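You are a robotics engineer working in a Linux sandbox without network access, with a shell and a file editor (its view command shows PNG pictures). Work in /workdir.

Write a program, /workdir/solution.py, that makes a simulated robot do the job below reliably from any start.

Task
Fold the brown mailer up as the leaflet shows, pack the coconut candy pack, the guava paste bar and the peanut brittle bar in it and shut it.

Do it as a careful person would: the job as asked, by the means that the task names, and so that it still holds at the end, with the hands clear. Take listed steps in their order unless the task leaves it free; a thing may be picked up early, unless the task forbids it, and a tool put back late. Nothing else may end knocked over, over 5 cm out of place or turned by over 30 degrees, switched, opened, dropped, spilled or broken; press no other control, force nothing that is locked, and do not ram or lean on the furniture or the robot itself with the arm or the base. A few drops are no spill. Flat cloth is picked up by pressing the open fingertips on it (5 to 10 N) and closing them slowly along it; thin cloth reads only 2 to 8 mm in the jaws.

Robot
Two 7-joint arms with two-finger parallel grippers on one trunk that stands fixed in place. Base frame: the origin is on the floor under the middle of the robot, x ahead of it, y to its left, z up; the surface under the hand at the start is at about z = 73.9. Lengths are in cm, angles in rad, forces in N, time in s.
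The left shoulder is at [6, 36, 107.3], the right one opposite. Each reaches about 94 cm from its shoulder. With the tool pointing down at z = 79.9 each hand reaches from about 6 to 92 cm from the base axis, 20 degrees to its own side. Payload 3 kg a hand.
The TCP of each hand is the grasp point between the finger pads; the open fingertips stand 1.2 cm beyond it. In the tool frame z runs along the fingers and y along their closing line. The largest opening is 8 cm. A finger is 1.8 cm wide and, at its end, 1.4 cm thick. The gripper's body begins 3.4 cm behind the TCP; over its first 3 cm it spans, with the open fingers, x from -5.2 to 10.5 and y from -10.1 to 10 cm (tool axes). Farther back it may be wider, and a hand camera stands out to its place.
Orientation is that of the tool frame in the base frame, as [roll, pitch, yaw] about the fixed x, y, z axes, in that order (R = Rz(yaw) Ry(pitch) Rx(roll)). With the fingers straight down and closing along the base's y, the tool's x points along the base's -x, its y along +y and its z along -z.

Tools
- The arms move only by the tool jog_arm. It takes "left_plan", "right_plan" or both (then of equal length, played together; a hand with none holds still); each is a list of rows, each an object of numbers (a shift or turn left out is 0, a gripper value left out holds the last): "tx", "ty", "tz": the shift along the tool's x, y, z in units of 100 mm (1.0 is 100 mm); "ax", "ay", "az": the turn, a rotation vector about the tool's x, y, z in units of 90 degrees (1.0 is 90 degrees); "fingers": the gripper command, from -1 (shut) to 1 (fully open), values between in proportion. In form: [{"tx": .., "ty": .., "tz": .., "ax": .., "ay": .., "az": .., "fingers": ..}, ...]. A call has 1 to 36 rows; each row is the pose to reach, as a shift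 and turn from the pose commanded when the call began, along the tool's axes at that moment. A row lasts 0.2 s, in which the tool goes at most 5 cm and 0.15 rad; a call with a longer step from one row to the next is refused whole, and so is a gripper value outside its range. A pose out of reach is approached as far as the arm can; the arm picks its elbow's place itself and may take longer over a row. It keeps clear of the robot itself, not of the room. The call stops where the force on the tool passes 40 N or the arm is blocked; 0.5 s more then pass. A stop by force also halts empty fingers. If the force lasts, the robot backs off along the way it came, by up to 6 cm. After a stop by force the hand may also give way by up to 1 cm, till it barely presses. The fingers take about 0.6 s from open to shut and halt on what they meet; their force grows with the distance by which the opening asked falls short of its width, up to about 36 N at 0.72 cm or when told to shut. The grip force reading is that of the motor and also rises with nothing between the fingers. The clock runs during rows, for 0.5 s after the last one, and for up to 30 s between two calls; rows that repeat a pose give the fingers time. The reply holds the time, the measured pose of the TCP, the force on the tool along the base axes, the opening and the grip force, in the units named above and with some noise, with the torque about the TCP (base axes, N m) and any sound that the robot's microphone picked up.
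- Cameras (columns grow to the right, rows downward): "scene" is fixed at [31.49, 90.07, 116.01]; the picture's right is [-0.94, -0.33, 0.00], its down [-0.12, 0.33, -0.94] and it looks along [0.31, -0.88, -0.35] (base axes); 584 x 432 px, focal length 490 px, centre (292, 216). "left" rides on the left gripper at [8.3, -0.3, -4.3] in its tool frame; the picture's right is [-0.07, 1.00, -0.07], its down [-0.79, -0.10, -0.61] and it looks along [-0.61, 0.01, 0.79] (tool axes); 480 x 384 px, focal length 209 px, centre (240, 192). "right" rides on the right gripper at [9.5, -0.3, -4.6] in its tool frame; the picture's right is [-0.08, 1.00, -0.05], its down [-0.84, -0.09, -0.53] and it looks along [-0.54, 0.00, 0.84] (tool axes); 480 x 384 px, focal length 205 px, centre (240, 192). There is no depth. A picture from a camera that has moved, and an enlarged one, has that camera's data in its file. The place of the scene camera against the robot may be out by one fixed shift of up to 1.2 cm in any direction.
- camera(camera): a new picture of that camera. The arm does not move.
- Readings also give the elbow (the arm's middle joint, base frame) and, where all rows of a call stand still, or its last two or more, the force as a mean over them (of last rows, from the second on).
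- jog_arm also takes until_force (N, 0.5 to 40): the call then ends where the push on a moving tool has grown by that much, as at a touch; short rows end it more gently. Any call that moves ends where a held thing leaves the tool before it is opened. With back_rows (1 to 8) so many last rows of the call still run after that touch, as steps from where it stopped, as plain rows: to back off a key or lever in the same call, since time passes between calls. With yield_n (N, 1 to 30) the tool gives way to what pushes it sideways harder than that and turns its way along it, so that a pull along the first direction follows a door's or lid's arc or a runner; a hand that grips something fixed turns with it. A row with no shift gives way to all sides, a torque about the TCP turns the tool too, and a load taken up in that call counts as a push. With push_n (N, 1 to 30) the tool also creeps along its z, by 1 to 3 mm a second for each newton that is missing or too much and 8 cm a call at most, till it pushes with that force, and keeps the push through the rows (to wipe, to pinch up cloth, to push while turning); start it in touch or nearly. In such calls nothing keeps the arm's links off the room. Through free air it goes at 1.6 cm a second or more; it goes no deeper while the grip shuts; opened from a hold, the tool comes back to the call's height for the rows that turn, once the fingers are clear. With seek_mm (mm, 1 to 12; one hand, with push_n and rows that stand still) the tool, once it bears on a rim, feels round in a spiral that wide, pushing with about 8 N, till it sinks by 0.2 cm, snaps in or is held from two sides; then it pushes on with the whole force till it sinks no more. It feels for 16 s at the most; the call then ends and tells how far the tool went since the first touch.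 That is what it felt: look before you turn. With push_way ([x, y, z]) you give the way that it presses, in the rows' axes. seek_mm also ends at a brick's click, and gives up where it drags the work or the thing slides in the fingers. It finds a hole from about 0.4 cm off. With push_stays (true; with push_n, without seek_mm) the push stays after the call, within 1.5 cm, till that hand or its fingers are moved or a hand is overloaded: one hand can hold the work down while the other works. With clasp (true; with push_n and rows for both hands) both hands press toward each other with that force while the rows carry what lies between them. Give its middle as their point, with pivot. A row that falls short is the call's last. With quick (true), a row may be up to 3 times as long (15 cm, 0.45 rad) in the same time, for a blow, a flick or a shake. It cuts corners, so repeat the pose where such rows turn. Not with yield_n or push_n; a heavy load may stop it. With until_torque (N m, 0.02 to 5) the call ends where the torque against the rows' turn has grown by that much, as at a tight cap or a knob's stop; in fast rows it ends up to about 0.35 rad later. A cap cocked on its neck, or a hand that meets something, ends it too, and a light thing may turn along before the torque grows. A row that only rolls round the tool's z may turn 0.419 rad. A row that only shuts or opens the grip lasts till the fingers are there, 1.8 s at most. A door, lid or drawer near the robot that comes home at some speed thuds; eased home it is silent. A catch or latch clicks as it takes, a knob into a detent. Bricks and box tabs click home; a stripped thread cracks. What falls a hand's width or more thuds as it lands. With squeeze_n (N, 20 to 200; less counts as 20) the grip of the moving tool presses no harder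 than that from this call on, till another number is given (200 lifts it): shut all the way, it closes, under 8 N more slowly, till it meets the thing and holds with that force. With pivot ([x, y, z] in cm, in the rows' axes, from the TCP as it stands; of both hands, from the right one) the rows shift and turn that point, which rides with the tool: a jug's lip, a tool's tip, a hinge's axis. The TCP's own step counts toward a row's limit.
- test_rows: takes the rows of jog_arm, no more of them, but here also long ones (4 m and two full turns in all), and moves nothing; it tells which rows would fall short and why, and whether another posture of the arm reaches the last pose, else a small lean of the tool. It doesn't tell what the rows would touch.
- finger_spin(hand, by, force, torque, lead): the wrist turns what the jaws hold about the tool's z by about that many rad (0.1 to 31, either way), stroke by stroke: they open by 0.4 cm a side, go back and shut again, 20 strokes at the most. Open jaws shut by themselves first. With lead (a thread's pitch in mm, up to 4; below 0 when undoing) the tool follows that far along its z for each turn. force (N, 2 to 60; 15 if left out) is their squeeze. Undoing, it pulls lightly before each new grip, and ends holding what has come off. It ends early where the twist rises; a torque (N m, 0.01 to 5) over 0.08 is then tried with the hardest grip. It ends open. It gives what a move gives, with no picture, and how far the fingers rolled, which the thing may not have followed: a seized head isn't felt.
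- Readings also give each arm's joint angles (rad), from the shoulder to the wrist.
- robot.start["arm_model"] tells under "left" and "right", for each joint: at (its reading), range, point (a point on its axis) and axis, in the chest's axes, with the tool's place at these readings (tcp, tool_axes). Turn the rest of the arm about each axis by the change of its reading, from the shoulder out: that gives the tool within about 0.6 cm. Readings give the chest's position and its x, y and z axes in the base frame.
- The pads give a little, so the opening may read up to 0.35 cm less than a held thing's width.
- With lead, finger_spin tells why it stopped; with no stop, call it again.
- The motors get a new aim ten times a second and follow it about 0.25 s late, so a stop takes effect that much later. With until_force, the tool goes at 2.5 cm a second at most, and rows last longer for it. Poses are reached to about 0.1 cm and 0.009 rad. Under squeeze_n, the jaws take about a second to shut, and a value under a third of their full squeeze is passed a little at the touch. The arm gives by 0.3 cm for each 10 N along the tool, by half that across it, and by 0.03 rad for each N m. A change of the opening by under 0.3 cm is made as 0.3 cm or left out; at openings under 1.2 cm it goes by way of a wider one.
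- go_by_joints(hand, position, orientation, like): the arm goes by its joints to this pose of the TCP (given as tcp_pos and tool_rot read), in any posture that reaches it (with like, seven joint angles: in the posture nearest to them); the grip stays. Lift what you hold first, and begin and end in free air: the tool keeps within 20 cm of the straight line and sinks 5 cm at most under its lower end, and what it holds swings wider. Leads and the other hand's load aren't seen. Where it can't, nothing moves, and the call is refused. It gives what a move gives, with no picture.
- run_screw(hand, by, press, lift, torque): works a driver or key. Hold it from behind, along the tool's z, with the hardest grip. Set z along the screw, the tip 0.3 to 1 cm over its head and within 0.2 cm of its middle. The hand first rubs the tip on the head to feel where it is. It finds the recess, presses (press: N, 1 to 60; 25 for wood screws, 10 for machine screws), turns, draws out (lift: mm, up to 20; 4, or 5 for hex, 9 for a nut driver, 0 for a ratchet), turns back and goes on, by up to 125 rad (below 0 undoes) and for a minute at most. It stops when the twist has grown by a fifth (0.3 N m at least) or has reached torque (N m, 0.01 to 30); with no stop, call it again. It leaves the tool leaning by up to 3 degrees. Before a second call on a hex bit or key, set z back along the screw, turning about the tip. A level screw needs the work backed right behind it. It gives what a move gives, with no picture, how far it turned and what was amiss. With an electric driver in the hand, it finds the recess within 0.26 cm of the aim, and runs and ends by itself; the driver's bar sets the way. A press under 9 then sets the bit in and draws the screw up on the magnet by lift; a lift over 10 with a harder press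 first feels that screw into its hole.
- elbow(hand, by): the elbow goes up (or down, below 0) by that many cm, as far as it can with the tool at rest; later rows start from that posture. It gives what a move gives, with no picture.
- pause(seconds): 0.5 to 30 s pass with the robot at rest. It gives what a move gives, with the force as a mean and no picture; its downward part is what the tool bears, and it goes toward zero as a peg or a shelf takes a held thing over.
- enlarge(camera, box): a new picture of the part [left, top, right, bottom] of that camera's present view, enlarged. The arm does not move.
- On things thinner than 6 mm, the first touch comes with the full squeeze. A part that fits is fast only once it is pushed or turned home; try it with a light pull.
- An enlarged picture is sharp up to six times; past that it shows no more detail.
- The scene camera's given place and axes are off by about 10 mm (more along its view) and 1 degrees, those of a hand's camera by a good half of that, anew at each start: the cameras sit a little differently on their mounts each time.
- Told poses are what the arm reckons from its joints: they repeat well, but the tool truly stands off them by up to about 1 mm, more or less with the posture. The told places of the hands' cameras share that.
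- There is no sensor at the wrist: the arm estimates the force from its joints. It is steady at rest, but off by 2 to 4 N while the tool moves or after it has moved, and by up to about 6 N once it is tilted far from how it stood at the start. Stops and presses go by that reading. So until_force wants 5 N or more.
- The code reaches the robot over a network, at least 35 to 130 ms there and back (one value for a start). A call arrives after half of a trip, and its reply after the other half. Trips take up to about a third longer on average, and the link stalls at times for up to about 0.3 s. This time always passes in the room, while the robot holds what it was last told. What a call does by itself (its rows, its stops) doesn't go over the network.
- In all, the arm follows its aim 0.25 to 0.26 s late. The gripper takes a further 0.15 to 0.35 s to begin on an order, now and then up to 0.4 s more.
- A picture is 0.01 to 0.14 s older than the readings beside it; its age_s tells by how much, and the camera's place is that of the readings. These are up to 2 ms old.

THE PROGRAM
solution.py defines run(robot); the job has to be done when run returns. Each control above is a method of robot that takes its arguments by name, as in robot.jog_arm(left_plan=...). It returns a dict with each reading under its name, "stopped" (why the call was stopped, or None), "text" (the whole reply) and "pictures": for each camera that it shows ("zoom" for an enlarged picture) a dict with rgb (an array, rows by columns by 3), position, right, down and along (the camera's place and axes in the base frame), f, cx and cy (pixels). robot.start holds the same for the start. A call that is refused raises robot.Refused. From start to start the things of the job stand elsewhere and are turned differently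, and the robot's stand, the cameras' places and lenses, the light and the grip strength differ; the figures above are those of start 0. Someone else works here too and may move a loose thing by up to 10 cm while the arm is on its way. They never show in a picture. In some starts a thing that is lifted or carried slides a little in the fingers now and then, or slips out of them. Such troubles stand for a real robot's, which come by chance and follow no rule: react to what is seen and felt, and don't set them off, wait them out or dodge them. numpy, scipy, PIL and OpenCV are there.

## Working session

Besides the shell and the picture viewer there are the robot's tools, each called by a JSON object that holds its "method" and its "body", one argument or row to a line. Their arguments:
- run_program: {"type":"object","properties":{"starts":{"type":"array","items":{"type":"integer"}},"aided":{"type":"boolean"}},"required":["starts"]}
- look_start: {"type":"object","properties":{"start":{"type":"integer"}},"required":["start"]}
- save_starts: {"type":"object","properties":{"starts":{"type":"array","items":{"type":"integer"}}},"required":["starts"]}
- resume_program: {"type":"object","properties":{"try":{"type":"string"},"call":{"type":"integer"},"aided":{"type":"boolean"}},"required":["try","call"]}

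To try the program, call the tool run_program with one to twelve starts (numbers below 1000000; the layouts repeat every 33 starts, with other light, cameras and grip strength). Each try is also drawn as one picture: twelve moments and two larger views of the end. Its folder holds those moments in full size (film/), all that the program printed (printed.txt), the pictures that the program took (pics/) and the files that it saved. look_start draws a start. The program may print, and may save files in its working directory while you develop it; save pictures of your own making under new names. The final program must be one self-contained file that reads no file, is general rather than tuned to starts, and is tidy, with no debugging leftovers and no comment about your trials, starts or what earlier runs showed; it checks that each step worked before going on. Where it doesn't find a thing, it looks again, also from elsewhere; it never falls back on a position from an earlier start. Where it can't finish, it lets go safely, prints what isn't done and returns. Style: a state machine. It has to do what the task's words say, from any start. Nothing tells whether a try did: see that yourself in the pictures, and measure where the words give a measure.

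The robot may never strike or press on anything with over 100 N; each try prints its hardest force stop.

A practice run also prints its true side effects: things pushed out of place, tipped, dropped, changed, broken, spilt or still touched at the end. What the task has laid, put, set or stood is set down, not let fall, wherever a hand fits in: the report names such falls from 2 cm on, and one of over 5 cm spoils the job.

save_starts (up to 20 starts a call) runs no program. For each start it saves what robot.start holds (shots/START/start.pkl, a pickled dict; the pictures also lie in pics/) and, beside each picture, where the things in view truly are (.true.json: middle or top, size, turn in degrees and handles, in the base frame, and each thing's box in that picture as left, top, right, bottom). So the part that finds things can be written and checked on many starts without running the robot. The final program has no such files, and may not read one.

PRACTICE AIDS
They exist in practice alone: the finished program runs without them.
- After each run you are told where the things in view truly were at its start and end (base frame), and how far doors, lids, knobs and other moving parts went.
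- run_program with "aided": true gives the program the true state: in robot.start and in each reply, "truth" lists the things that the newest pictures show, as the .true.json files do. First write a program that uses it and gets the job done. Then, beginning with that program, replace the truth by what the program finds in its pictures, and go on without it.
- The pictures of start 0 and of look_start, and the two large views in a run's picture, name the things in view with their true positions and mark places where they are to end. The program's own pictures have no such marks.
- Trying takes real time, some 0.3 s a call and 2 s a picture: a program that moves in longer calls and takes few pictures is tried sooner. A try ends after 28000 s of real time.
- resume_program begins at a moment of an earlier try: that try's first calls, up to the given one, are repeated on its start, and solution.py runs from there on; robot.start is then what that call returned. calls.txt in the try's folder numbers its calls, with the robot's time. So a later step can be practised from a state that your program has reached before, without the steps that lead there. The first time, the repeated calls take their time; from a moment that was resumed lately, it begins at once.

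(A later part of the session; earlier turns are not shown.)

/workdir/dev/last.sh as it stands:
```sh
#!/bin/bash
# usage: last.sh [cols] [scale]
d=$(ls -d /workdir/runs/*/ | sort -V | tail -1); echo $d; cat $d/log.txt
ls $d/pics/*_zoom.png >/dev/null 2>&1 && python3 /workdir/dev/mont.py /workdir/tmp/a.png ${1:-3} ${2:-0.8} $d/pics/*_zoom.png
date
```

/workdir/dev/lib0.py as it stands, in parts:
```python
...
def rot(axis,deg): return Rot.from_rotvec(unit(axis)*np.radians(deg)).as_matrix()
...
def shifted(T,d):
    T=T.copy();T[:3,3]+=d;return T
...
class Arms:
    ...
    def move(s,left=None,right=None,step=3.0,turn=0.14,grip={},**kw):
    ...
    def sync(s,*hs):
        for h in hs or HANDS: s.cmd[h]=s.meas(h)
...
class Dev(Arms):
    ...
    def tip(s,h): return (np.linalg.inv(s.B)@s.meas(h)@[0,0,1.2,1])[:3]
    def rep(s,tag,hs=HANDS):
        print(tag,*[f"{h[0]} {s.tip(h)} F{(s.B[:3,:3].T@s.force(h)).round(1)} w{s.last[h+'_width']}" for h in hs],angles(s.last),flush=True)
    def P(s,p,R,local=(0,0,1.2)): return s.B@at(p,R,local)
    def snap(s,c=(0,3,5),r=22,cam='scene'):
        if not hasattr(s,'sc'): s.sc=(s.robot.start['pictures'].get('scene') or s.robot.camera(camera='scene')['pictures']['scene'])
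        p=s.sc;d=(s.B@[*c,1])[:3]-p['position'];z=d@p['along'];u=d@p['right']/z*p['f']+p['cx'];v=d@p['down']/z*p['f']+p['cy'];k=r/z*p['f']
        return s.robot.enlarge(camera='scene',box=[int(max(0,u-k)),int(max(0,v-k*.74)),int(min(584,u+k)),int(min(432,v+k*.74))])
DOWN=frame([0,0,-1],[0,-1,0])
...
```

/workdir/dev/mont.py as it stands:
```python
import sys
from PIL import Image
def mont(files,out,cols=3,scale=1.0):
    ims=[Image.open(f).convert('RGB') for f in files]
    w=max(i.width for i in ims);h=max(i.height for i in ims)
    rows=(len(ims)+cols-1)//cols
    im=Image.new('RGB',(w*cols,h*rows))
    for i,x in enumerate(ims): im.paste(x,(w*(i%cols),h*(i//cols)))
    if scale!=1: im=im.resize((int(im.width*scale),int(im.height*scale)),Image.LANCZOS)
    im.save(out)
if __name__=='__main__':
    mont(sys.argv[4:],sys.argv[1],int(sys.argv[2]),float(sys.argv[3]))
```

```bash
cd /workdir && bash dev/last.sh
```

```text
/workdir/runs/009_start27/
l l [2.98 3.02 3.01] F[-1.6 -0.2  1.8] w0.0 r [  3.   -14.84   3.01] F[-0.1  1.1  0.6] w0.0  | [54.0, 7.5, 73.2] yaw -94.0 tilt 0
press l [3.01 3.06 0.5 ] F[-5.2 -8.4 26.1] w0.0 r [  3.   -14.88   3.04] F[0.  0.8 1. ] w0.0  | [54.1, 7.5, 73.2] yaw -94.0 tilt 0
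lvl r [  2.97 -14.86   0.07] F[-0.5  1.2  0.8] w0.0  | [54.1, 7.5, 73.2] yaw -94.0 tilt 0
y -14.0 r [  2.98 -14.07   0.13] F[-0.   0.6 -0.5] w0.0  | [54.1, 7.5, 73.2] yaw -94.0 tilt 0
y -13.8 r [  2.99 -13.91   0.07] F[-0.1  0.4  0. ] w0.0  | [54.1, 7.5, 73.2] yaw -94.0 tilt 0
y -13.7 r [  2.97 -13.84   0.07] F[ 0.5 -1.9 -0.6] w0.0  | [54.2, 7.5, 73.2] yaw -94.0 tilt 0
a 3 r [  2.99 -13.83   0.16] F[-1.  -1.8 -0.8] w0.0 FW=1 | [54.2, 7.5, 73.2] yaw -94.0 tilt 0
   EXTRA {'right hand out of reach, approached as far as the arm can': 'row 2 (row 2: the arm would meet the other arm; short by 0.4 cm and 0.0 rad)'}
a 6 r [  2.99 -13.83   0.16] F[-1.  -1.7 -0.9] w0.0 FW=1 | [54.2, 7.5, 73.2] yaw -94.0 tilt 0
   EXTRA {'right hand out of reach, approached as far as the arm can': 'row 2 (row 2: the arm would meet the other arm; short by 0.5 cm and 0.0 rad)'}
a 10 r [  3.   -13.83   0.16] F[-0.9 -1.6 -0.8] w0.0 FW=1 | [54.2, 7.5, 73.2] yaw -94.0 tilt 0
   EXTRA {'right hand out of reach, approached as far as the arm can': 'row 2 (row 2: the arm would meet the other arm; short by 0.4 cm and 0.0 rad)'}
   STOP None ['right']
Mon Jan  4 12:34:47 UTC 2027
```

```bash
cd /workdir && cat >> dev/lib0.py <<'E'
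def press(A,h,n):
    A.move(**{h:[A.cmd[h]]*4},push_n=n,push_stays=True,push_way=list(map(float,A.cmd[h][:3,:3].T@[0,0,-1])))
def release(A,h,up=2):
    A.move(**{h:shifted(A.cmd[h],[0,0,up])});A.sync(h)
def yaw(a): return rot([0,0,1],a)@DOWN
E
cat > dev/e5.py <<'E'
def run(robot):
    A=Dev(robot);A.B[2,3]+=0.05;P=A.P
    RL=rot([0,1,0],-10)@yaw(-90);RR=yaw(90);Y=19.5
    A.move(left=P([-6,Y,3],RL),right=P([17.2,Y,3],RR),grip={'left':0,'right':0})
    A.move(left=P([-6,Y,1],RL));press(A,'left',20);A.rep('press')
    z0=0.06
    A.move(right=P([17.2,Y,z0],RR))
    for x in (16.3,16.15,16.0,15.85):
        A.move(right=P([x,Y,z0],RR));A.rep(f'x {x:.1f}',['right'])
    L=x-0.86-8.7
    for a in (3,6,10,15,20,30):
        t=np.radians(a)
        A.move(right=P([8.7+L*np.cos(t)+.86+.15*np.sin(t),Y,z0+L*np.sin(t)],RR),step=.3);A.rep(f'a {a}',['right'])
    def arc(a,L=5.8):
        t=np.radians(a);return P([8.7+L*np.cos(t)+.86+.15,Y,z0+L*np.sin(t)],RR)
    for a in (20,10,5,30,45,60,40,20,60,75,90,70,50,30):
        A.move(right=arc(a),step=.6);A.rep(f'b {a}',['right'])
    A.last=robot.pause(seconds=10);A.rep('later',['right'])
    A.snap((10,Y,3),12)
E
cat dev/lib0.py dev/e5.py > solution.py
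```

```text
(no output)
```

{"method": "run_program", "body": {
  "starts": [27],
  "aided": true
}}

```text
start 27: the program ran to its end; ended at 46 s after 30 calls; force stops 0; side effects: sweets box lid is still touched; picture: runs/010_start27/film.png
truly, at the start (base frame, cm): brown mailer middle [54.0, 7.5, 73.2], turned -94.0 degrees; coconut candy pack middle [69.5, -26.6, 73.9]; brown mailer inside top [54.4, 7.5, 73.3], turned -94.0 degrees; guava paste bar middle [42.5, 33.2, 73.9], turned -142.0 degrees; peanut brittle bar middle [48.9, -25.9, 73.9], turned 79.0 degrees; brown mailer left outer wall middle [55.0, 21.1, 73.2], turned to -0.0 degrees (shut 90.0, open 0.0); brown mailer left wall top middle [55.3, 25.2, 73.2], turned to 0.0 degrees (shut 90.0, open 0.0); brown mailer left front ear middle [45.6, 20.2, 73.2], turned to -0.0 degrees (shut 90.0, open 0.0); brown mailer left back ear middle [64.1, 18.9, 73.2], turned to 0.0 degrees (shut 90.0, open 0.0); brown mailer left inner wall middle [55.6, 29.2, 73.2], turned to 0.0 degrees (shut 90.0, open 0.0); brown mailer front wall middle [44.7, 8.2, 73.2], turned to 0.0 degrees (shut 90.0, open 0.0); brown mailer back wall middle [63.4, 6.9, 73.2], turned to -0.0 degrees (shut 90.0, open 0.0); brown mailer left lid wing middle [73.4, 17.7, 73.2], turned to 0.0 degrees (shut 90.0, open 0.0); brown mailer lid middle [72.6, 6.2, 73.2], turned to -0.0 degrees (shut 90.0, open 0.0); brown mailer right inner wall middle [52.5, -14.1, 73.2], turned to 0.0 degrees (shut 90.0, open 0.0); brown mailer right outer wall middle [53.1, -6.0, 73.2], turned to -0.0 degrees (shut 90.0, open 0.0)
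truly, at the end (base frame, cm): brown mailer middle [54.2, 7.5, 73.2], turned -94.0 degrees; coconut candy pack middle [69.5, -26.6, 73.9]; brown mailer inside top [54.6, 7.5, 73.3], turned -94.0 degrees; guava paste bar middle [42.5, 33.2, 73.9], turned -142.0 degrees; peanut brittle bar middle [48.9, -25.9, 73.9], turned 79.0 degrees; brown mailer right lid wing middle [71.9, -5.3, 73.2], turned to 1.0 degrees (shut 90.0, open 0.0); brown mailer left lid wing middle [73.5, 17.7, 73.2], turned to 0.1 degrees (shut 90.0, open 0.0); brown mailer lid middle [72.8, 6.2, 73.2], turned to 0.0 degrees (shut 90.0, open 0.0); brown mailer tuck flap middle [81.7, 5.6, 73.2], turned to 0.0 degrees (shut 90.0, open 0.0); brown mailer right back ear middle [62.6, -5.2, 73.2], turned to -0.0 degrees (shut 90.0, open 0.0); brown mailer left back ear middle [64.3, 18.8, 73.2], turned to 0.0 degrees (shut 90.0, open 0.0); brown mailer back wall middle [63.6, 6.8, 73.2], turned to -0.0 degrees (shut 90.0, open 0.0); brown mailer right outer wall middle [53.3, -6.1, 73.2], turned to -0.0 degrees (shut 90.0, open 0.0); brown mailer right wall top middle [53.0, -10.2, 73.2], turned to -0.0 degrees (shut 90.0, open 0.0); brown mailer left outer wall middle [55.1, 21.0, 73.2], turned to 0.0 degrees (shut 90.0, open 0.0); brown mailer right inner wall middle [52.7, -14.2, 73.2], turned to -0.0 degrees (shut 90.0, open 0.0)
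truly, parts that move: brown mailer left outer wall turns from 90 (shut) to 0 (open) degrees: -0 at the start, -0 to -0 on the way, 0 at the end; brown mailer left wall top turns from 90 (shut) to 0 (open) degrees: 0 at the start, 0 to 0 on the way, -0 at the end; brown mailer left front ear turns from 90 (shut) to 0 (open) degrees: -0 at the start, -0 to -0 on the way, -0 at the end; brown mailer left back ear turns from 90 (shut) to 0 (open) degrees: 0 at the start, 0 to 0 on the way, 0 at the end; brown mailer left inner wall turns from 90 (shut) to 0 (open) degrees: 0 at the start, 0 to 0 on the way, 0 at the end; brown mailer front wall turns from 90 (shut) to 0 (open) degrees: 0 at the start, 0 to 0 on the way, 0 at the end; brown mailer back wall turns from 90 (shut) to 0 (open) degrees: -0 at the start, -0 to -0 on the way, -0 at the end; brown mailer left lid wing turns from 90 (shut) to 0 (open) degrees: 0 at the start, 0 to 0.1 on the way, 0.1 at the end
```

```bash
cd /workdir && bash dev/last.sh
```

```text
/workdir/runs/010_start27/
press l [-6.01 19.56  0.47] F[-3.  -6.8 18.9] w0.0 r [17.19 19.47  3.06] F[-2.   1.1 -1. ] w0.0  | [54.1, 7.5, 73.2] yaw -94.0 tilt 0
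x 16.3 r [16.25 19.48  0.15] F[-1.2  0.3  1.4] w0.0  | [54.1, 7.5, 73.2] yaw -94.0 tilt 0
x 16.1 r [16.18 19.47  0.06] F[1.  0.3 1.6] w0.0  | [54.2, 7.5, 73.2] yaw -94.0 tilt 0
x 16.0 r [16.18 19.47  0.08] F[4.1 0.7 1.4] w0.0  | [54.2, 7.5, 73.2] yaw -94.0 tilt 0
x 15.8 r [16.13 19.53  0.08] F[5.9 0.5 0.9] w0.0  | [54.2, 7.5, 73.2] yaw -94.0 tilt 0
a 3 r [16.16 19.54  0.35] F[4.2 1.7 0.3] w0.0 RLW=2 | [54.2, 7.5, 73.2] yaw -94.0 tilt 0
a 6 r [15.78 19.49  0.75] F[-1.4 -0.4  0.1] w0.0 RLW=1 | [54.2, 7.5, 73.2] yaw -94.0 tilt 0
a 10 r [15.76 19.47  1.22] F[-0.6 -0.5  0. ] w0.0 RLW=1 | [54.2, 7.5, 73.2] yaw -94.0 tilt 0
a 15 r [15.69 19.46  1.74] F[-1.2  0.6  0. ] w0.0 RLW=1 | [54.2, 7.5, 73.2] yaw -94.0 tilt 0
a 20 r [15.48 19.47  2.3 ] F[0.7 0.1 0.6] w0.0 RLW=1 | [54.2, 7.5, 73.2] yaw -94.0 tilt 0
a 30 r [15.03 19.48  3.23] F[-1.9  0.9 -0.6] w0.0 RLW=1 | [54.2, 7.5, 73.2] yaw -94.0 tilt 0
b 20 r [15.11 19.46  2.11] F[-0.3  0.4  0. ] w0.0 RLW=1 | [54.2, 7.5, 73.2] yaw -94.0 tilt 0
b 10 r [15.38 19.49  1.12] F[-1.3  0.9  1.2] w0.0 RLW=1 | [54.2, 7.5, 73.2] yaw -94.0 tilt 0
b 5 r [15.5  19.49  0.59] F[-1.5 -0.1  1.2] w0.0 RLW=1 | [54.2, 7.5, 73.2] yaw -94.0 tilt 0
b 30 r [14.71 19.44  2.96] F[-0.8  1.4 -0.9] w0.0 RLW=1 | [54.2, 7.5, 73.2] yaw -94.0 tilt 0
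b 45 r [13.77 19.48  4.2 ] F[-0.5  1.7 -0.1] w0.0 RLW=1 | [54.2, 7.5, 73.2] yaw -94.0 tilt 0
b 60 r [12.62 19.51  5.12] F[-1.2  1.4 -0.9] w0.0 RLW=1 | [54.2, 7.5, 73.2] yaw -94.0 tilt 0
b 40 r [14.18 19.48  3.84] F[-1.1  0.7 -0.1] w0.0 RLW=1 | [54.2, 7.5, 73.2] yaw -94.0 tilt 0
b 20 r [15.11 19.42  2.11] F[0.2 1.7 2. ] w0.0 RLW=1 | [54.2, 7.5, 73.2] yaw -94.0 tilt 0
b 60 r [12.61 19.43  5.15] F[-0.1  0.9 -1.1] w0.0 RLW=1 | [54.2, 7.5, 73.2] yaw -94.0 tilt 0
b 75 r [11.21 19.48  5.71] F[ 0.8 -0.9 -0.6] w0.0 RLW=1 | [54.2, 7.5, 73.2] yaw -94.0 tilt 0
b 90 r [ 9.66 19.44  5.91] F[-0.4 -0.8 -1.4] w0.0 RLW=1 | [54.2, 7.5, 73.2] yaw -94.0 tilt 0
b 70 r [11.73 19.49  5.6 ] F[-0.2  0.2  0. ] w0.0 RLW=1 | [54.2, 7.5, 73.2] yaw -94.0 tilt 0
b 50 r [13.45 19.41  4.53] F[-2.9  0.9 -0.3] w0.0 RLW=1 | [54.2, 7.5, 73.2] yaw -94.0 tilt 0
b 30 r [14.72 19.53  3.02] F[-1.8 -0.7 -0.3] w0.0 RLW=1 | [54.2, 7.5, 73.2] yaw -94.0 tilt 0
later r [14.68 19.52  3.03] F[-1.8 -0.7 -0.3] w0.0 RLW=1 | [54.2, 7.5, 73.2] yaw -94.0 tilt 0
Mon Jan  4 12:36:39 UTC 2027
```

```bash
cd /workdir && cat > dev/e5.py <<'E'
def run(robot):
    A=Dev(robot);A.B[2,3]+=0.05;P=A.P
    RL=rot([0,1,0],-10)@yaw(-90);RR=yaw(90);Y=19.5
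    A.move(left=P([-8,Y,3],RL),right=P([17.2,Y,3],RR),grip={'left':0,'right':0})
    A.move(left=P([-8,Y,1],RL));press(A,'left',28);A.rep('press')
    def trial(name,opened,pre,tilt0,roll,amax,n,z0=0.0):
        A.move(right=P([18,Y,3],RR),grip={'right':8 if opened else 0});A.sync('right')
        R0=yaw(0) if opened else RR
        loc=(0,4*np.sign(R0[0,1]),1.2) if opened else (-.86,0,1.2); th=1.33 if opened else 1.72
        def Q(L,a):
            t=np.radians(a);h=z0+th*np.sin(np.radians(tilt0))+L*np.sin(t)
            tl=tilt0+roll*np.degrees(np.arcsin(min(.3,L*np.sin(t)/th)))
            return P([8.7+L*np.cos(t)+.15*np.sin(t),Y,h],rot([0,1,0],tl)@R0,loc)
        A.move(right=[shifted(Q(7.2,0),[0,0,1]),Q(7.2,0)],step=1)
        A.move(right=Q(6.65-pre,0));A.rep(name+' pre',['right'])
        A.move(right=[Q(6.65-pre,a) for a in np.linspace(0,amax,n+1)[1:]]);A.rep(name+' up',['right'])
        A.last=robot.pause(seconds=2);A.rep('   wait',['right'])
        A.move(right=shifted(A.cmd['right'],[0,-1.5,0]));A.rep('   off',['right'])
        A.move(right=[shifted(A.cmd['right'],[0,0,3]),P([14,Y,4],RR)],grip={'right':0})
        A.move(right=[P([14,Y,.25],RR),P([14,Y,.25],RR),P([14,Y,.25],RR),P([14,Y,3],RR)],step=1);A.rep('   flat',['right'])
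    trial('fast',0,.3,0,0,10,2)
    trial('hard',0,.6,0,0,10,4)
    trial('roll',0,.3,0,.8,10,6)
    trial('pad',1,.3,3,0,10,4)
    trial('padroll',1,.3,3,.8,10,6)
E
cat dev/lib0.py dev/e5.py > solution.py
```

```text
(no output)
```

{"method": "run_program", "body": {
  "starts": [27],
  "aided": true
}}

```text
start 27: the program ran to its end; ended at 74 s after 43 calls; force stops 0; side effects: sweets box lid is still touched; sweets box left dust is still touched; picture: runs/011_start27/film.png
truly, at the start (base frame, cm): brown mailer middle [54.0, 7.5, 73.2], turned -94.0 degrees; coconut candy pack middle [69.5, -26.6, 73.9]; brown mailer inside top [54.4, 7.5, 73.3], turned -94.0 degrees; guava paste bar middle [42.5, 33.2, 73.9], turned -142.0 degrees; peanut brittle bar middle [48.9, -25.9, 73.9], turned 79.0 degrees; brown mailer left outer wall middle [55.0, 21.1, 73.2], turned to -0.0 degrees (shut 90.0, open 0.0); brown mailer left wall top middle [55.3, 25.2, 73.2], turned to 0.0 degrees (shut 90.0, open 0.0); brown mailer left front ear middle [45.6, 20.2, 73.2], turned to -0.0 degrees (shut 90.0, open 0.0); brown mailer left back ear middle [64.1, 18.9, 73.2], turned to 0.0 degrees (shut 90.0, open 0.0); brown mailer left inner wall middle [55.6, 29.2, 73.2], turned to 0.0 degrees (shut 90.0, open 0.0); brown mailer front wall middle [44.7, 8.2, 73.2], turned to 0.0 degrees (shut 90.0, open 0.0); brown mailer back wall middle [63.4, 6.9, 73.2], turned to -0.0 degrees (shut 90.0, open 0.0); brown mailer left lid wing middle [73.4, 17.7, 73.2], turned to 0.0 degrees (shut 90.0, open 0.0); brown mailer lid middle [72.6, 6.2, 73.2], turned to -0.0 degrees (shut 90.0, open 0.0); brown mailer right inner wall middle [52.5, -14.1, 73.2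], turned to 0.0 degrees (shut 90.0, open 0.0); brown mailer right outer wall middle [53.1, -6.0, 73.2], turned to -0.0 degrees (shut 90.0, open 0.0)
truly, at the end (base frame, cm): brown mailer middle [54.2, 7.6, 73.2], turned -94.0 degrees; coconut candy pack middle [69.5, -26.6, 73.9]; brown mailer inside top [54.6, 7.5, 73.3], turned -94.0 degrees; guava paste bar middle [42.5, 33.2, 73.9], turned -142.0 degrees; peanut brittle bar middle [48.9, -25.9, 73.9], turned 79.0 degrees; brown mailer left lid wing middle [73.6, 17.7, 73.2], turned to 0.1 degrees (shut 90.0, open 0.0); brown mailer right lid wing middle [72.0, -5.2, 73.2], turned to -0.0 degrees (shut 90.0, open 0.0); brown mailer lid middle [72.8, 6.2, 73.2], turned to 0.0 degrees (shut 90.0, open 0.0); brown mailer left back ear middle [64.3, 18.9, 73.2], turned to 0.2 degrees (shut 90.0, open 0.0); brown mailer right back ear middle [62.6, -5.1, 73.2], turned to -0.0 degrees (shut 90.0, open 0.0); brown mailer tuck flap middle [81.7, 5.6, 73.2], turned to 0.1 degrees (shut 90.0, open 0.0); brown mailer back wall middle [63.6, 6.9, 73.2], turned to -0.0 degrees (shut 90.0, open 0.0); brown mailer right outer wall middle [53.3, -6.0, 73.2], turned to 0.0 degrees (shut 90.0, open 0.0); brown mailer right wall top middle [53.0, -10.1, 73.2], turned to -0.0 degrees (shut 90.0, open 0.0); brown mailer left outer wall middle [55.2, 21.1, 73.2], turned to 0.1 degrees (shut 90.0, open 0.0); brown mailer right inner wall middle [52.7, -14.1, 73.2], turned to -0.0 degrees (shut 90.0, open 0.0)
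truly, parts that move: brown mailer left outer wall turns from 90 (shut) to 0 (open) degrees: -0 at the start, -0 to 0.1 on the way, 0.1 at the end; brown mailer left wall top turns from 90 (shut) to 0 (open) degrees: 0 at the start, 0 to 0 on the way, -0 at the end; brown mailer left front ear turns from 90 (shut) to 0 (open) degrees: -0 at the start, -0 to -0 on the way, -0 at the end; brown mailer left back ear turns from 90 (shut) to 0 (open) degrees: 0 at the start, 0 to 0.2 on the way, 0.2 at the end; brown mailer left inner wall turns from 90 (shut) to 0 (open) degrees: 0 at the start, 0 to 0 on the way, 0 at the end; brown mailer front wall turns from 90 (shut) to 0 (open) degrees: 0 at the start, 0 to 0 on the way, 0 at the end; brown mailer back wall turns from 90 (shut) to 0 (open) degrees: -0 at the start, -0 to -0 on the way, -0 at the end; brown mailer left lid wing turns from 90 (shut) to 0 (open) degrees: 0 at the start, 0 to 0.1 on the way, 0.1 at the end
```

```bash
cd /workdir && bash dev/last.sh
```

```text
/workdir/runs/011_start27/
press l [-7.96 19.59  0.44] F[-1.6 -8.6 25.8] w0.0 r [17.21 19.41  3.07] F[-2.   1.2  0.6] w0.0  | [54.1, 7.5, 73.2] yaw -94.0 tilt 0
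fast pre r [16.17 19.56 -0.02] F[3.9 0.3 2.8] w0.0  | [54.1, 7.5, 73.2] yaw -94.0 tilt 0
fast up r [15.88 19.52  1.05] F[-0.1  0.1  0.1] w0.0 RLW=1 | [54.1, 7.5, 73.2] yaw -94.0 tilt 0
   wait r [15.89 19.53  1.05] F[-0.2 -0.   0.3] w0.0 RLW=1 | [54.1, 7.5, 73.2] yaw -94.0 tilt 0
   off r [17.35 19.62  1.04] F[-1.9  1.5  0.4] w0.0 RLW=1 | [54.1, 7.5, 73.2] yaw -94.0 tilt 0
   flat r [14.04 19.51  2.92] F[-1.7  0.8  0.2] w0.0  | [54.1, 7.5, 73.2] yaw -94.0 tilt 0
hard pre r [16.13 19.61 -0.01] F[9.5 0.5 3.2] w0.0  | [54.1, 7.5, 73.2] yaw -94.0 tilt 0
hard up r [15.59 19.55  1.08] F[-1.8  1.5 -0.9] w0.0  | [54.2, 7.6, 73.2] yaw -94.0 tilt 0
   wait r [15.58 19.52  1.07] F[-1.9  1.6 -1.1] w0.0  | [54.2, 7.6, 73.2] yaw -94.0 tilt 0
   off r [17.01 19.59  1.05] F[-0.9  1.2 -0.4] w0.0  | [54.2, 7.6, 73.2] yaw -94.0 tilt 0
   flat r [14.   19.48  2.99] F[-0.2  1.5 -0.6] w0.0  | [54.2, 7.6, 73.2] yaw -94.0 tilt 0
roll pre r [16.09 19.51 -0.01] F[ 3.5 -1.1  1.9] w0.0  | [54.2, 7.6, 73.2] yaw -94.0 tilt 0
roll up r [15.84 19.49  0.91] F[-0.4  0.7 -1.9] w0.0  | [54.2, 7.6, 73.2] yaw -94.0 tilt 0
   wait r [15.83 19.48  0.89] F[-0.6  0.8 -1.9] w0.0  | [54.2, 7.6, 73.2] yaw -94.0 tilt 0
   off r [17.25 19.53  0.88] F[ 0.2  0.8 -0.3] w0.0  | [54.2, 7.6, 73.2] yaw -94.0 tilt 0
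   flat r [13.97 19.47  2.98] F[-2.4  0.6 -2.2] w0.0  | [54.2, 7.6, 73.2] yaw -94.0 tilt 0
pad pre r [11.21 19.49  0.27] F[ 0.9 -1.4  2. ] w8.01  | [54.2, 7.6, 73.2] yaw -94.0 tilt 0
pad up r [11.12 19.51  1.3 ] F[2.3 0.6 0.7] w8.01 RLW=9 | [54.2, 7.6, 73.2] yaw -94.0 tilt 0
   wait r [11.12 19.52  1.3 ] F[2.3 0.7 0.8] w8.01 RLW=9 | [54.2, 7.6, 73.2] yaw -94.0 tilt 0
   off r [12.51 19.61  1.39] F[-0.5  0.6  1. ] w8.01  | [54.2, 7.6, 73.2] yaw -94.0 tilt 0
   flat r [14.04 19.47  2.97] F[-1.5  1.1 -0.3] w0.0  | [54.2, 7.6, 73.2] yaw -94.0 tilt 0
padroll pre r [11.2  19.63  0.29] F[ 2.4 -1.7  0.7] w8.01  | [54.2, 7.6, 73.2] yaw -94.0 tilt 0
padroll up r [11.13 19.54  2.39] F[ 0.6  0.3 -0.7] w7.98  | [54.2, 7.6, 73.2] yaw -94.0 tilt 0
   wait r [11.16 19.59  2.36] F[ 0.5 -0.5 -0.4] w7.98  | [54.2, 7.6, 73.2] yaw -94.0 tilt 0
   off r [12.6  19.64  2.41] F[-0.1  0.9  0.5] w7.98  | [54.2, 7.6, 73.2] yaw -94.0 tilt 0
   flat r [14.02 19.56  2.99] F[-1.1  1.4 -1.5] w0.0  | [54.2, 7.6, 73.2] yaw -94.0 tilt 0
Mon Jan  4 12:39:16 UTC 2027
```

```bash
cd /workdir && cat > dev/e5.py <<'E'
def run(robot):
    A=Dev(robot);A.B[2,3]+=0.05;P=A.P
    RL=rot([0,1,0],-12)@yaw(-90);Y=19.5
    A.move(left=P([-14,Y,3],RL),right=P([13,Y,3],DOWN),grip={'left':0,'right':8})
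    A.move(left=P([-14,Y,1],RL));press(A,'left',25);A.rep('press')
    loc=(0,4*np.sign(DOWN[0,1]),1.2)
    def Q(L,a,tl,dz=0):
        t=np.radians(a)
        return P([8.7+L*np.cos(t)+.15*np.sin(t),Y,.15+L*np.sin(t)-.15*np.cos(t)+dz],rot([0,1,0],tl)@DOWN,loc)
    A.move(right=[Q(7.2,0,3,1),Q(7.2,0,3,.07)],step=1)
    A.move(right=Q(6.2,0,3,.07));A.rep('pre',['right'])
    for a0,a1 in ((0,10),(10,20),(20,35),(35,55)):
        A.move(right=[Q(6.2,a,3+max(0,a-10)*.6,.07) for a in np.linspace(a0,a1,5)[1:]]);A.rep(f'up {a1}',['right'])
    A.move(right=Q(5,55,30));A.rep('slide',['right']);A.snap((10,Y,3),12)
    release(A,'left');A.rep('rel')
    A.move(left=P([-23,0,3],RL),grip={'left':8});A.move(left=P([-23,0,1],RL));press(A,'left',25);A.rep('press')
    for seq in ((55,45,35,25),(35,50,70,90),(75,60,45),(60,90,110),(90,70,55),(80,105,120,135),(110,90,60)):
        A.move(right=[Q(5,a,np.clip(90-a,-12,30)) for a in seq],step=1);A.rep(f'b {seq[-1]}',['right'])
    for i in range(2):
        A.last=robot.pause(seconds=15);A.rep('later',['right'])
    A.snap((10,Y,3),12)
E
cat dev/lib0.py dev/e5.py > solution.py
```

```text
(no output)
```

{"method": "run_program", "body": {
  "starts": [27],
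  "aided": true
}}

```text
start 27: the program crashed; ended at 33 s after 21 calls; force stops 0; side effects: sweets box left inner is still touched; picture: runs/012_start27/film.png
truly, at the start (base frame, cm): brown mailer middle [54.0, 7.5, 73.2], turned -94.0 degrees; coconut candy pack middle [69.5, -26.6, 73.9]; brown mailer inside top [54.4, 7.5, 73.3], turned -94.0 degrees; guava paste bar middle [42.5, 33.2, 73.9], turned -142.0 degrees; peanut brittle bar middle [48.9, -25.9, 73.9], turned 79.0 degrees; brown mailer left outer wall middle [55.0, 21.1, 73.2], turned to -0.0 degrees (shut 90.0, open 0.0); brown mailer left wall top middle [55.3, 25.2, 73.2], turned to 0.0 degrees (shut 90.0, open 0.0); brown mailer left front ear middle [45.6, 20.2, 73.2], turned to -0.0 degrees (shut 90.0, open 0.0); brown mailer left back ear middle [64.1, 18.9, 73.2], turned to 0.0 degrees (shut 90.0, open 0.0); brown mailer left inner wall middle [55.6, 29.2, 73.2], turned to 0.0 degrees (shut 90.0, open 0.0); brown mailer front wall middle [44.7, 8.2, 73.2], turned to 0.0 degrees (shut 90.0, open 0.0); brown mailer back wall middle [63.4, 6.9, 73.2], turned to -0.0 degrees (shut 90.0, open 0.0); brown mailer left lid wing middle [73.4, 17.7, 73.2], turned to 0.0 degrees (shut 90.0, open 0.0); brown mailer lid middle [72.6, 6.2, 73.2], turned to -0.0 degrees (shut 90.0, open 0.0); brown mailer right inner wall middle [52.5, -14.1, 73.2], turned to 0.0 degrees (shut 90.0, open 0.0); brown mailer right outer wall middle [53.1, -6.0, 73.2], turned to -0.0 degrees (shut 90.0, open 0.0)
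truly, at the end (base frame, cm): brown mailer middle [54.2, 7.6, 73.2], turned -94.0 degrees; coconut candy pack middle [69.5, -26.6, 73.9]; brown mailer inside top [54.6, 7.6, 73.3], turned -94.0 degrees; guava paste bar middle [42.5, 33.2, 73.9], turned -142.0 degrees; peanut brittle bar middle [48.9, -25.9, 73.9], turned 79.0 degrees; brown mailer left inner wall middle [55.7, 29.3, 73.2], turned to 0.0 degrees (shut 90.0, open 0.0); brown mailer left wall top middle [55.5, 25.3, 73.2], turned to -0.0 degrees (shut 90.0, open 0.0); brown mailer lid middle [72.8, 6.3, 73.2], turned to -0.0 degrees (shut 90.0, open 0.0); brown mailer left outer wall middle [55.2, 21.2, 73.2], turned to -0.0 degrees (shut 90.0, open 0.0); brown mailer right lid wing middle [71.9, -5.2, 73.3], turned to 2.9 degrees (shut 90.0, open 0.0); brown mailer tuck flap middle [81.6, 5.6, 73.2], turned to 0.0 degrees (shut 90.0, open 0.0); brown mailer back wall middle [63.6, 6.9, 73.2], turned to 0.0 degrees (shut 90.0, open 0.0); brown mailer right back ear middle [62.5, -5.1, 73.2], turned to 0.0 degrees (shut 90.0, open 0.0); brown mailer left front ear middle [45.8, 20.3, 73.2], turned to 0.1 degrees (shut 90.0, open 0.0); brown mailer left back ear middle [64.3, 18.9, 73.2], turned to 0.1 degrees (shut 90.0, open 0.0); brown mailer left lid wing middle [73.5, 17.7, 73.2], turned to -0.0 degrees (shut 90.0, open 0.0)
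truly, parts that move: brown mailer left outer wall turns from 90 (shut) to 0 (open) degrees: -0 at the start, -0 to 0.1 on the way, -0 at the end; brown mailer left wall top turns from 90 (shut) to 0 (open) degrees: 0 at the start, 0 to 0 on the way, -0 at the end; brown mailer left front ear turns from 90 (shut) to 0 (open) degrees: -0 at the start, -0 to 0.1 on the way, 0.1 at the end; brown mailer left back ear turns from 90 (shut) to 0 (open) degrees: 0 at the start, 0 to 0.1 on the way, 0.1 at the end; brown mailer left inner wall turns from 90 (shut) to 0 (open) degrees: 0 at the start, 0 to 0 on the way, 0 at the end; brown mailer front wall turns from 90 (shut) to 0 (open) degrees: 0 at the start, 0 to 0 on the way, 0 at the end; brown mailer back wall turns from 90 (shut) to 0 (open) degrees: -0 at the start, -0 to -0 on the way, 0 at the end; brown mailer left lid wing turns from 90 (shut) to 0 (open) degrees: 0 at the start, -0.1 to 0 on the way, -0 at the end
Traceback (most recent call last):
  File "solution.py", line 106, in run
    A.move(right=[Q(5,a,np.clip(90-a,-12,30)) for a in seq],step=1);A.rep(f'b {seq[-1]}',['right'])
    ~~~~~~^^^^^^^^^^^^^^^^^^^^^^^^^^^^^^^^^^^^^^^^^^^^^^^^^^^^^^^^^
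  File "solution.py", line 53, in move
    if 'until_force' not in kw and 'push_n' not in kw: raise RuntimeError('stopped')
                                                       ^^^^^^^^^^^^^^^^^^^^^^^^^^^^^
RuntimeError: stopped
```

```bash
cd /workdir && bash dev/last.sh
```

```text
/workdir/runs/012_start27/
press l [-14.01  19.64   0.46] F[-1.3 -9.  24.4] w0.0 r [12.99 19.42  3.03] F[-1.1  2.5  0. ] w8.01  | [54.2, 7.5, 73.2] yaw -94.0 tilt 0
pre r [11.21 19.47  0.31] F[6.6 0.6 1.9] w8.01  | [54.2, 7.6, 73.2] yaw -94.0 tilt 0
up 10 r [11.13 19.53  1.32] F[ 7.1 -0.9 -0.7] w8.01 RLW=9 | [54.2, 7.5, 73.2] yaw -94.0 tilt 0
up 20 r [10.9  19.46  2.83] F[ 4.8  1.2 -1.7] w8.01 RLW=18 | [54.2, 7.6, 73.2] yaw -94.0 tilt 0
up 35 r [10.03 19.42  5.04] F[-0.4 -0.9 -1.1] w8.01 RLW=3 | [54.2, 7.6, 73.2] yaw -94.0 tilt 0
up 55 r [ 8.94 19.46  7.28] F[-0.5 -0.4 -1.4] w8.01 RLW=3 | [54.2, 7.6, 73.2] yaw -94.0 tilt 0
slide r [ 8.19 19.47  6.21] F[ 1.8 -1.3  1.8] w8.01 RLW=3 | [54.2, 7.6, 73.2] yaw -94.0 tilt 0
rel l [-14.    19.53   1.12] F[-0.1  1.1  0.2] w0.0 r [ 8.18 19.55  6.14] F[ 0.8 -1.6  2. ] w8.01 RLW=3 | [54.2, 7.6, 73.2] yaw -94.0 tilt 0
press l [-22.99  -0.04   0.48] F[-0.3 -7.  24.5] w8.01 r [ 8.21 19.53  6.17] F[ 0.2 -1.7  2.5] w8.01 RLW=3 | [54.2, 7.6, 73.2] yaw -94.0 tilt 0
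b 25 r [ 9.8  19.54  4.17] F[-0.3  1.3  0.5] w8.01 RLW=3 | [54.2, 7.6, 73.2] yaw -94.0 tilt 0
b 90 r [ 4.82 19.52  5.15] F[-3.   0.6 -1.7] w8.01 RLW=3 | [54.2, 7.6, 73.2] yaw -94.0 tilt 0
b 45 r [ 8.89 19.5   5.59] F[-0.5 -1.2  0.6] w8.01 RLW=3 | [54.2, 7.6, 73.2] yaw -94.0 tilt 0
b 110 r [ 3.33 19.39  4.04] F[-1.2  1.7 -0.4] w8.01 RLW=3 | [54.2, 7.6, 73.2] yaw -94.0 tilt 0
b 55 r [ 8.15 19.47  6.2 ] F[-1.  -2.2 -0.6] w8.01 RLW=3 | [54.2, 7.6, 73.2] yaw -94.0 tilt 0
   EXTRA {'right hand out of reach, approached as far as the arm can': 'row 8 (row 8: the arm is stretched; short by 0.3 cm and 0.0 rad)'}
   STOP None ['right']
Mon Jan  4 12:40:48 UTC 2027
```

```bash
cd /workdir && cat > dev/e5.py <<'E'
def run(robot):
    A=Dev(robot);P=A.P
    RL=rot([0,1,0],-12)@yaw(-90);Y=19.5
    A.move(left=P([-14.3,Y,3],RL),right=P([23,Y,3],DOWN),grip={'left':0,'right':8})
    A.move(right=P([23,Y,.5],DOWN));press(A,'right',5);A.B[2,3]+=A.tip('right')[2];release(A,'right')
    A.move(left=P([-14.3,Y,1],RL));press(A,'left',25);A.rep('press')
    loc=(0,4*np.sign(DOWN[0,1]),1.2)
    def Q(L,a,tl,dz=0):
        t=np.radians(a)
        return P([8.7+L*np.cos(t)+(.15-dz)*np.sin(t),Y,.15+L*np.sin(t)-(.15-dz)*np.cos(t)],rot([0,1,0],tl)@DOWN,loc)
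    A.move(right=[Q(7.2,0,3,1),Q(7.2,0,3,.07)],step=1)
    A.move(right=Q(6.2,0,3,.07));A.rep('pre',['right'])
    for a0,a1 in ((0,20),(20,30)):
        A.move(right=[Q(6.2,a,3-a*.35,.07) for a in np.linspace(a0,a1,5)[1:]]);A.rep(f'up {a1}',['right'])
    A.move(right=Q(7.8,30,3));A.rep('off',['right'])
    A.move(right=[Q(7.5,10,3),Q(7.2,0,3,.07)],step=1)
    A.move(right=Q(6.3,0,3,.07));A.rep('pre',['right'])
    for a0,a1 in ((0,20),(20,35),(35,55)):
        A.move(right=[Q(6.2-a/100,a,3+max(0,a-10)*.6,.07) for a in np.linspace(a0,a1,5)[1:]]);A.rep(f'up {a1}',['right'])
    A.move(right=Q(5,55,30));A.rep('slide',['right']);A.snap((10,Y,3),12)
    release(A,'left');A.rep('rel')
    A.move(left=P([-23,0,3],RL),grip={'left':8});A.move(left=P([-23,0,1],RL));press(A,'left',25);A.rep('press')
    for seq in ((55,45,35,25,15),(35,50,70,90),(75,60,45,35),(60,90,110),(90,70,55),(80,105,120,135),(110,90,60)):
        A.move(right=[Q(5,a,np.clip(90-a,-5,30)) for a in seq],step=1);A.rep(f'b {seq[-1]}',['right'])
    for i in range(2):
        A.last=robot.pause(seconds=15);A.rep('later',['right'])
    A.snap((10,Y,3),12)
E
cat dev/lib0.py dev/e5.py > solution.py
```

```text
(no output)
```

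{"method": "run_program", "body": {
  "starts": [23],
  "aided": true
}}

```text
start 23: the program ran to its end; ended at 77 s after 32 calls; force stops 0; side effects: sweets box left inner is still touched; picture: runs/013_start23/film.png
truly, at the start (base frame, cm): brown mailer middle [36.3, -12.8, 73.3], turned -91.0 degrees; coconut candy pack middle [77.0, -32.7, 74.0]; brown mailer inside top [36.7, -12.8, 73.5], turned -91.0 degrees; guava paste bar middle [44.4, 29.1, 74.0], turned -73.0 degrees; peanut brittle bar middle [50.1, -53.5, 73.9], turned -176.0 degrees; brown mailer right inner wall middle [35.7, -34.5, 73.3], turned to 0.0 degrees (shut 90.0, open 0.0); brown mailer right wall top middle [35.8, -30.5, 73.3], turned to 0.0 degrees (shut 90.0, open 0.0); brown mailer left back ear middle [45.8, -1.0, 73.3], turned to 0.0 degrees (shut 90.0, open 0.0); brown mailer left inner wall middle [36.8, 8.9, 73.3], turned to 0.0 degrees (shut 90.0, open 0.0); brown mailer left wall top middle [36.7, 4.9, 73.3], turned to 0.0 degrees (shut 90.0, open 0.0); brown mailer left lid wing middle [55.1, -1.7, 73.3], turned to 0.0 degrees (shut 90.0, open 0.0); brown mailer right outer wall middle [35.9, -26.4, 73.3], turned to -0.0 degrees (shut 90.0, open 0.0); brown mailer left outer wall middle [36.6, 0.8, 73.3], turned to -0.0 degrees (shut 90.0, open 0.0); brown mailer right back ear middle [45.2, -25.0, 73.3], turned to 0.0 degrees (shut 90.0, open 0.0); brown mailer right front ear middle [26.7, -24.6, 73.3], turned to -0.0 degrees (shut 90.0, open 0.0); brown mailer back wall middle [45.7, -13.0, 73.3], turned to -0.0 degrees (shut 90.0, open 0.0)
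truly, at the end (base frame, cm): brown mailer middle [36.3, -12.8, 73.3], turned -91.0 degrees; coconut candy pack middle [77.0, -32.7, 74.0]; brown mailer inside top [36.7, -12.8, 73.5], turned -91.0 degrees; guava paste bar middle [44.4, 29.1, 74.0], turned -73.0 degrees; peanut brittle bar middle [50.1, -53.5, 73.9], turned -176.0 degrees; brown mailer left inner wall middle [36.9, 8.9, 73.3], turned to 0.0 degrees (shut 90.0, open 0.0); brown mailer left wall top middle [36.8, 4.9, 73.3], turned to -0.0 degrees (shut 90.0, open 0.0); brown mailer right lid wing middle [54.6, -24.8, 73.3], turned to -0.0 degrees (shut 90.0, open 0.0); brown mailer left outer wall middle [36.7, 0.8, 73.3], turned to -0.0 degrees (shut 90.0, open 0.0); brown mailer lid middle [54.9, -13.3, 73.3], turned to 0.0 degrees (shut 90.0, open 0.0); brown mailer right back ear middle [45.3, -25.1, 73.3], turned to 0.0 degrees (shut 90.0, open 0.0); brown mailer tuck flap middle [63.8, -13.5, 73.3], turned to -0.0 degrees (shut 90.0, open 0.0); brown mailer left front ear middle [27.4, -0.5, 73.3], turned to -0.0 degrees (shut 90.0, open 0.0); brown mailer left back ear middle [45.9, -1.0, 73.3], turned to -0.0 degrees (shut 90.0, open 0.0); brown mailer back wall middle [45.7, -13.0, 73.3], turned to -0.0 degrees (shut 90.0, open 0.0); brown mailer left lid wing middle [55.2, -1.8, 73.3], turned to -0.0 degrees (shut 90.0, open 0.0)
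truly, parts that move: brown mailer right inner wall turns from 90 (shut) to 0 (open) degrees: 0 at the start, 0 to 0 on the way, 0 at the end; brown mailer right wall top turns from 90 (shut) to 0 (open) degrees: 0 at the start, 0 to 0 on the way, -0 at the end; brown mailer left back ear turns from 90 (shut) to 0 (open) degrees: 0 at the start, 0 to 0 on the way, -0 at the end; brown mailer left inner wall turns from 90 (shut) to 0 (open) degrees: 0 at the start, 0 to 0 on the way, 0 at the end; brown mailer left wall top turns from 90 (shut) to 0 (open) degrees: 0 at the start, 0 to 0 on the way, -0 at the end; brown mailer left lid wing turns from 90 (shut) to 0 (open) degrees: 0 at the start, -0.2 to 0 on the way, -0 at the end; brown mailer right outer wall turns from 90 (shut) to 0 (open) degrees: -0 at the start, -0 to -0 on the way, 0 at the end; brown mailer left outer wall turns from 90 (shut) to 0 (open) degrees: -0 at the start, -0 to -0 on the way, -0 at the end
```

```bash
cd /workdir && bash dev/last.sh
```

```text
/workdir/runs/013_start23/
press l [-14.28  19.62   0.07] F[-3.  -6.8 24.1] w0.0 r [23.06 19.41  1.97] F[-0.6 -0.4  0.7] w8.01  | [36.3, -12.8, 73.3] yaw -91.0 tilt 0
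pre r [10.84 19.49  0.33] F[-0.8 -0.   2. ] w8.01  | [36.3, -12.8, 73.3] yaw -91.0 tilt 0
up 20 r [10.56 19.44  1.96] F[-0.6 -1.9  0.3] w8.01  | [36.3, -12.8, 73.3] yaw -92.0 tilt 0
up 30 r [10.16 19.48  2.72] F[1.  1.3 0.4] w8.01  | [36.3, -12.8, 73.3] yaw -92.0 tilt 0
off r [11.51 19.44  4.22] F[-0.3 -1.   1.1] w8.01  | [36.3, -12.8, 73.3] yaw -92.0 tilt 0
pre r [10.99 19.5   0.34] F[-2.6 -0.7  0.8] w8.01  | [36.3, -12.8, 73.3] yaw -92.0 tilt 0
up 20 r [10.34 19.41  2.72] F[1.7 0.6 2.1] w8.01  | [36.3, -12.8, 73.3] yaw -92.0 tilt 0
up 35 r [ 9.63 19.55  4.72] F[-1.  -0.5  2.3] w8.01  | [36.3, -12.8, 73.3] yaw -92.0 tilt 0
up 55 r [ 8.49 19.55  6.78] F[-0.6 -1.7  0.1] w8.01  | [36.3, -12.8, 73.3] yaw -92.0 tilt 0
slide r [ 8.21 19.51  6.22] F[ 0.5 -1.6  3.5] w8.01  | [36.3, -12.8, 73.3] yaw -92.0 tilt 0
rel l [-14.27  19.48   0.88] F[0.2 0.6 0.3] w0.0 r [ 8.22 19.55  6.19] F[ 1.2 -2.3  2.2] w8.01  | [36.3, -12.8, 73.3] yaw -91.0 tilt 0
press l [-23.01   0.     0.12] F[-0.9 -4.3 23.5] w7.97 r [ 8.2  19.51  6.21] F[ 1.2 -1.8  1.3] w8.01  | [36.3, -12.8, 73.3] yaw -91.0 tilt 0
b 15 r [10.06 19.52  3.3 ] F[-1.2 -0.6  2.1] w8.01  | [36.3, -12.8, 73.3] yaw -91.0 tilt 0
b 90 r [ 4.77 19.49  5.19] F[-0.8 -0.3  1.4] w8.01  | [36.3, -12.8, 73.3] yaw -91.0 tilt 0
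b 35 r [ 9.37 19.48  4.94] F[-1.5 -0.5  2.4] w8.01  | [36.3, -12.8, 73.3] yaw -91.0 tilt 0
b 110 r [ 3.19 19.56  4.63] F[-2.1  0.2  1. ] w8.01  | [36.3, -12.8, 73.3] yaw -91.0 tilt 0
b 55 r [ 8.09 19.53  6.17] F[0.7 0.  1.7] w8.01  | [36.3, -12.8, 73.3] yaw -91.0 tilt 0
b 135 r [ 1.26 19.51  3.5 ] F[-1.4  1.7  2. ] w8.01  | [36.3, -12.8, 73.3] yaw -91.0 tilt 0
b 60 r [ 7.78 19.51  6.44] F[ 1.  -1.3  0.9] w8.01  | [36.3, -12.8, 73.3] yaw -91.0 tilt 0
later r [ 7.87 19.52  6.43] F[ 0.8 -1.4  2. ] w8.01  | [36.3, -12.8, 73.3] yaw -91.0 tilt 0
later r [ 7.87 19.52  6.43] F[ 0.9 -1.5  2.1] w8.01  | [36.3, -12.8, 73.3] yaw -91.0 tilt 0
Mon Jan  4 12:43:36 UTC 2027
```

```bash
cd /workdir && sed -i "s/A.move(right=P(\[23,Y,.5\],DOWN));press(A,'right',5);A.B\[2,3\]+=A.tip('right')\[2\];release(A,'right')/A.move(right=[P([23,Y,.5],DOWN),P([23,Y,-.35],DOWN)],step=.5);A.rep('touch');A.B[2,3]+=A.tip('right')[2]+.01;A.move(right=P([23,Y,2],DOWN))/" dev/e5.py
sed -i "s/;A.rep(f'up {a1}',\['right'\])/;A.rep(f'up {a1}',['right']);assert tru(A.last)['right lid wing']['now']>10/" dev/e5.py
cat dev/lib0.py dev/e5.py > solution.py
```

```text
(no output)
```

{"method": "run_program", "body": {
  "starts": [23],
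  "aided": true
}}

```text
start 23: the program ran to its end; ended at 75 s after 31 calls; force stops 0; side effects: sweets box left inner is still touched; picture: runs/014_start23/film.png
truly, at the start (base frame, cm): brown mailer middle [36.3, -12.8, 73.3], turned -91.0 degrees; coconut candy pack middle [77.0, -32.7, 74.0]; brown mailer inside top [36.7, -12.8, 73.5], turned -91.0 degrees; guava paste bar middle [44.4, 29.1, 74.0], turned -73.0 degrees; peanut brittle bar middle [50.1, -53.5, 73.9], turned -176.0 degrees; brown mailer right inner wall middle [35.7, -34.5, 73.3], turned to 0.0 degrees (shut 90.0, open 0.0); brown mailer right wall top middle [35.8, -30.5, 73.3], turned to 0.0 degrees (shut 90.0, open 0.0); brown mailer left back ear middle [45.8, -1.0, 73.3], turned to 0.0 degrees (shut 90.0, open 0.0); brown mailer left inner wall middle [36.8, 8.9, 73.3], turned to 0.0 degrees (shut 90.0, open 0.0); brown mailer left wall top middle [36.7, 4.9, 73.3], turned to 0.0 degrees (shut 90.0, open 0.0); brown mailer left lid wing middle [55.1, -1.7, 73.3], turned to 0.0 degrees (shut 90.0, open 0.0); brown mailer right outer wall middle [35.9, -26.4, 73.3], turned to -0.0 degrees (shut 90.0, open 0.0); brown mailer left outer wall middle [36.6, 0.8, 73.3], turned to -0.0 degrees (shut 90.0, open 0.0); brown mailer right back ear middle [45.2, -25.0, 73.3], turned to 0.0 degrees (shut 90.0, open 0.0); brown mailer right front ear middle [26.7, -24.6, 73.3], turned to -0.0 degrees (shut 90.0, open 0.0); brown mailer back wall middle [45.7, -13.0, 73.3], turned to -0.0 degrees (shut 90.0, open 0.0)
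truly, at the end (base frame, cm): brown mailer middle [36.1, -11.0, 73.3], turned -88.0 degrees; coconut candy pack middle [77.0, -32.7, 74.0]; brown mailer inside top [36.5, -11.0, 73.5], turned -88.0 degrees; guava paste bar middle [44.4, 29.1, 74.0], turned -73.0 degrees; peanut brittle bar middle [50.1, -53.5, 73.9], turned -176.0 degrees; brown mailer left inner wall middle [35.5, 10.7, 73.3], turned to 0.2 degrees (shut 90.0, open 0.0); brown mailer left wall top middle [35.6, 6.7, 73.3], turned to -0.1 degrees (shut 90.0, open 0.0); brown mailer right lid wing middle [55.0, -21.7, 74.6], turned to 26.4 degrees (shut 90.0, open 0.0); brown mailer left outer wall middle [35.8, 2.6, 73.3], turned to -0.0 degrees (shut 90.0, open 0.0); brown mailer right back ear middle [45.7, -22.8, 73.3], turned to 0.0 degrees (shut 90.0, open 0.0); brown mailer left back ear middle [45.1, 1.3, 73.3], turned to 0.7 degrees (shut 90.0, open 0.0); brown mailer lid middle [54.8, -10.5, 73.3], turned to -0.0 degrees (shut 90.0, open 0.0); brown mailer left front ear middle [26.5, 0.7, 73.4], turned to 1.3 degrees (shut 90.0, open 0.0); brown mailer tuck flap middle [63.6, -10.2, 73.3], turned to 0.1 degrees (shut 90.0, open 0.0); brown mailer back wall middle [45.6, -10.7, 73.3], turned to -0.0 degrees (shut 90.0, open 0.0); brown mailer left lid wing middle [54.4, 1.0, 73.3], turned to 0.5 degrees (shut 90.0, open 0.0)
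truly, parts that move: brown mailer right inner wall turns from 90 (shut) to 0 (open) degrees: 0 at the start, 0 to 0 on the way, 0 at the end; brown mailer right wall top turns from 90 (shut) to 0 (open) degrees: 0 at the start, -0.1 to 0 on the way, -0.1 at the end; brown mailer left back ear turns from 90 (shut) to 0 (open) degrees: 0 at the start, 0 to 0.7 on the way, 0.7 at the end; brown mailer left inner wall turns from 90 (shut) to 0 (open) degrees: 0 at the start, 0 to 0.4 on the way, 0.2 at the end; brown mailer left wall top turns from 90 (shut) to 0 (open) degrees: 0 at the start, -0.1 to 0.6 on the way, -0.1 at the end; brown mailer left lid wing turns from 90 (shut) to 0 (open) degrees: 0 at the start, -0.3 to 0.5 on the way, 0.5 at the end; brown mailer right outer wall turns from 90 (shut) to 0 (open) degrees: -0 at the start, -0 to 0.5 on the way, 0.5 at the end; brown mailer left outer wall turns from 90 (shut) to 0 (open) degrees: -0 at the start, -0 to 1 on the way, -0 at the end
```

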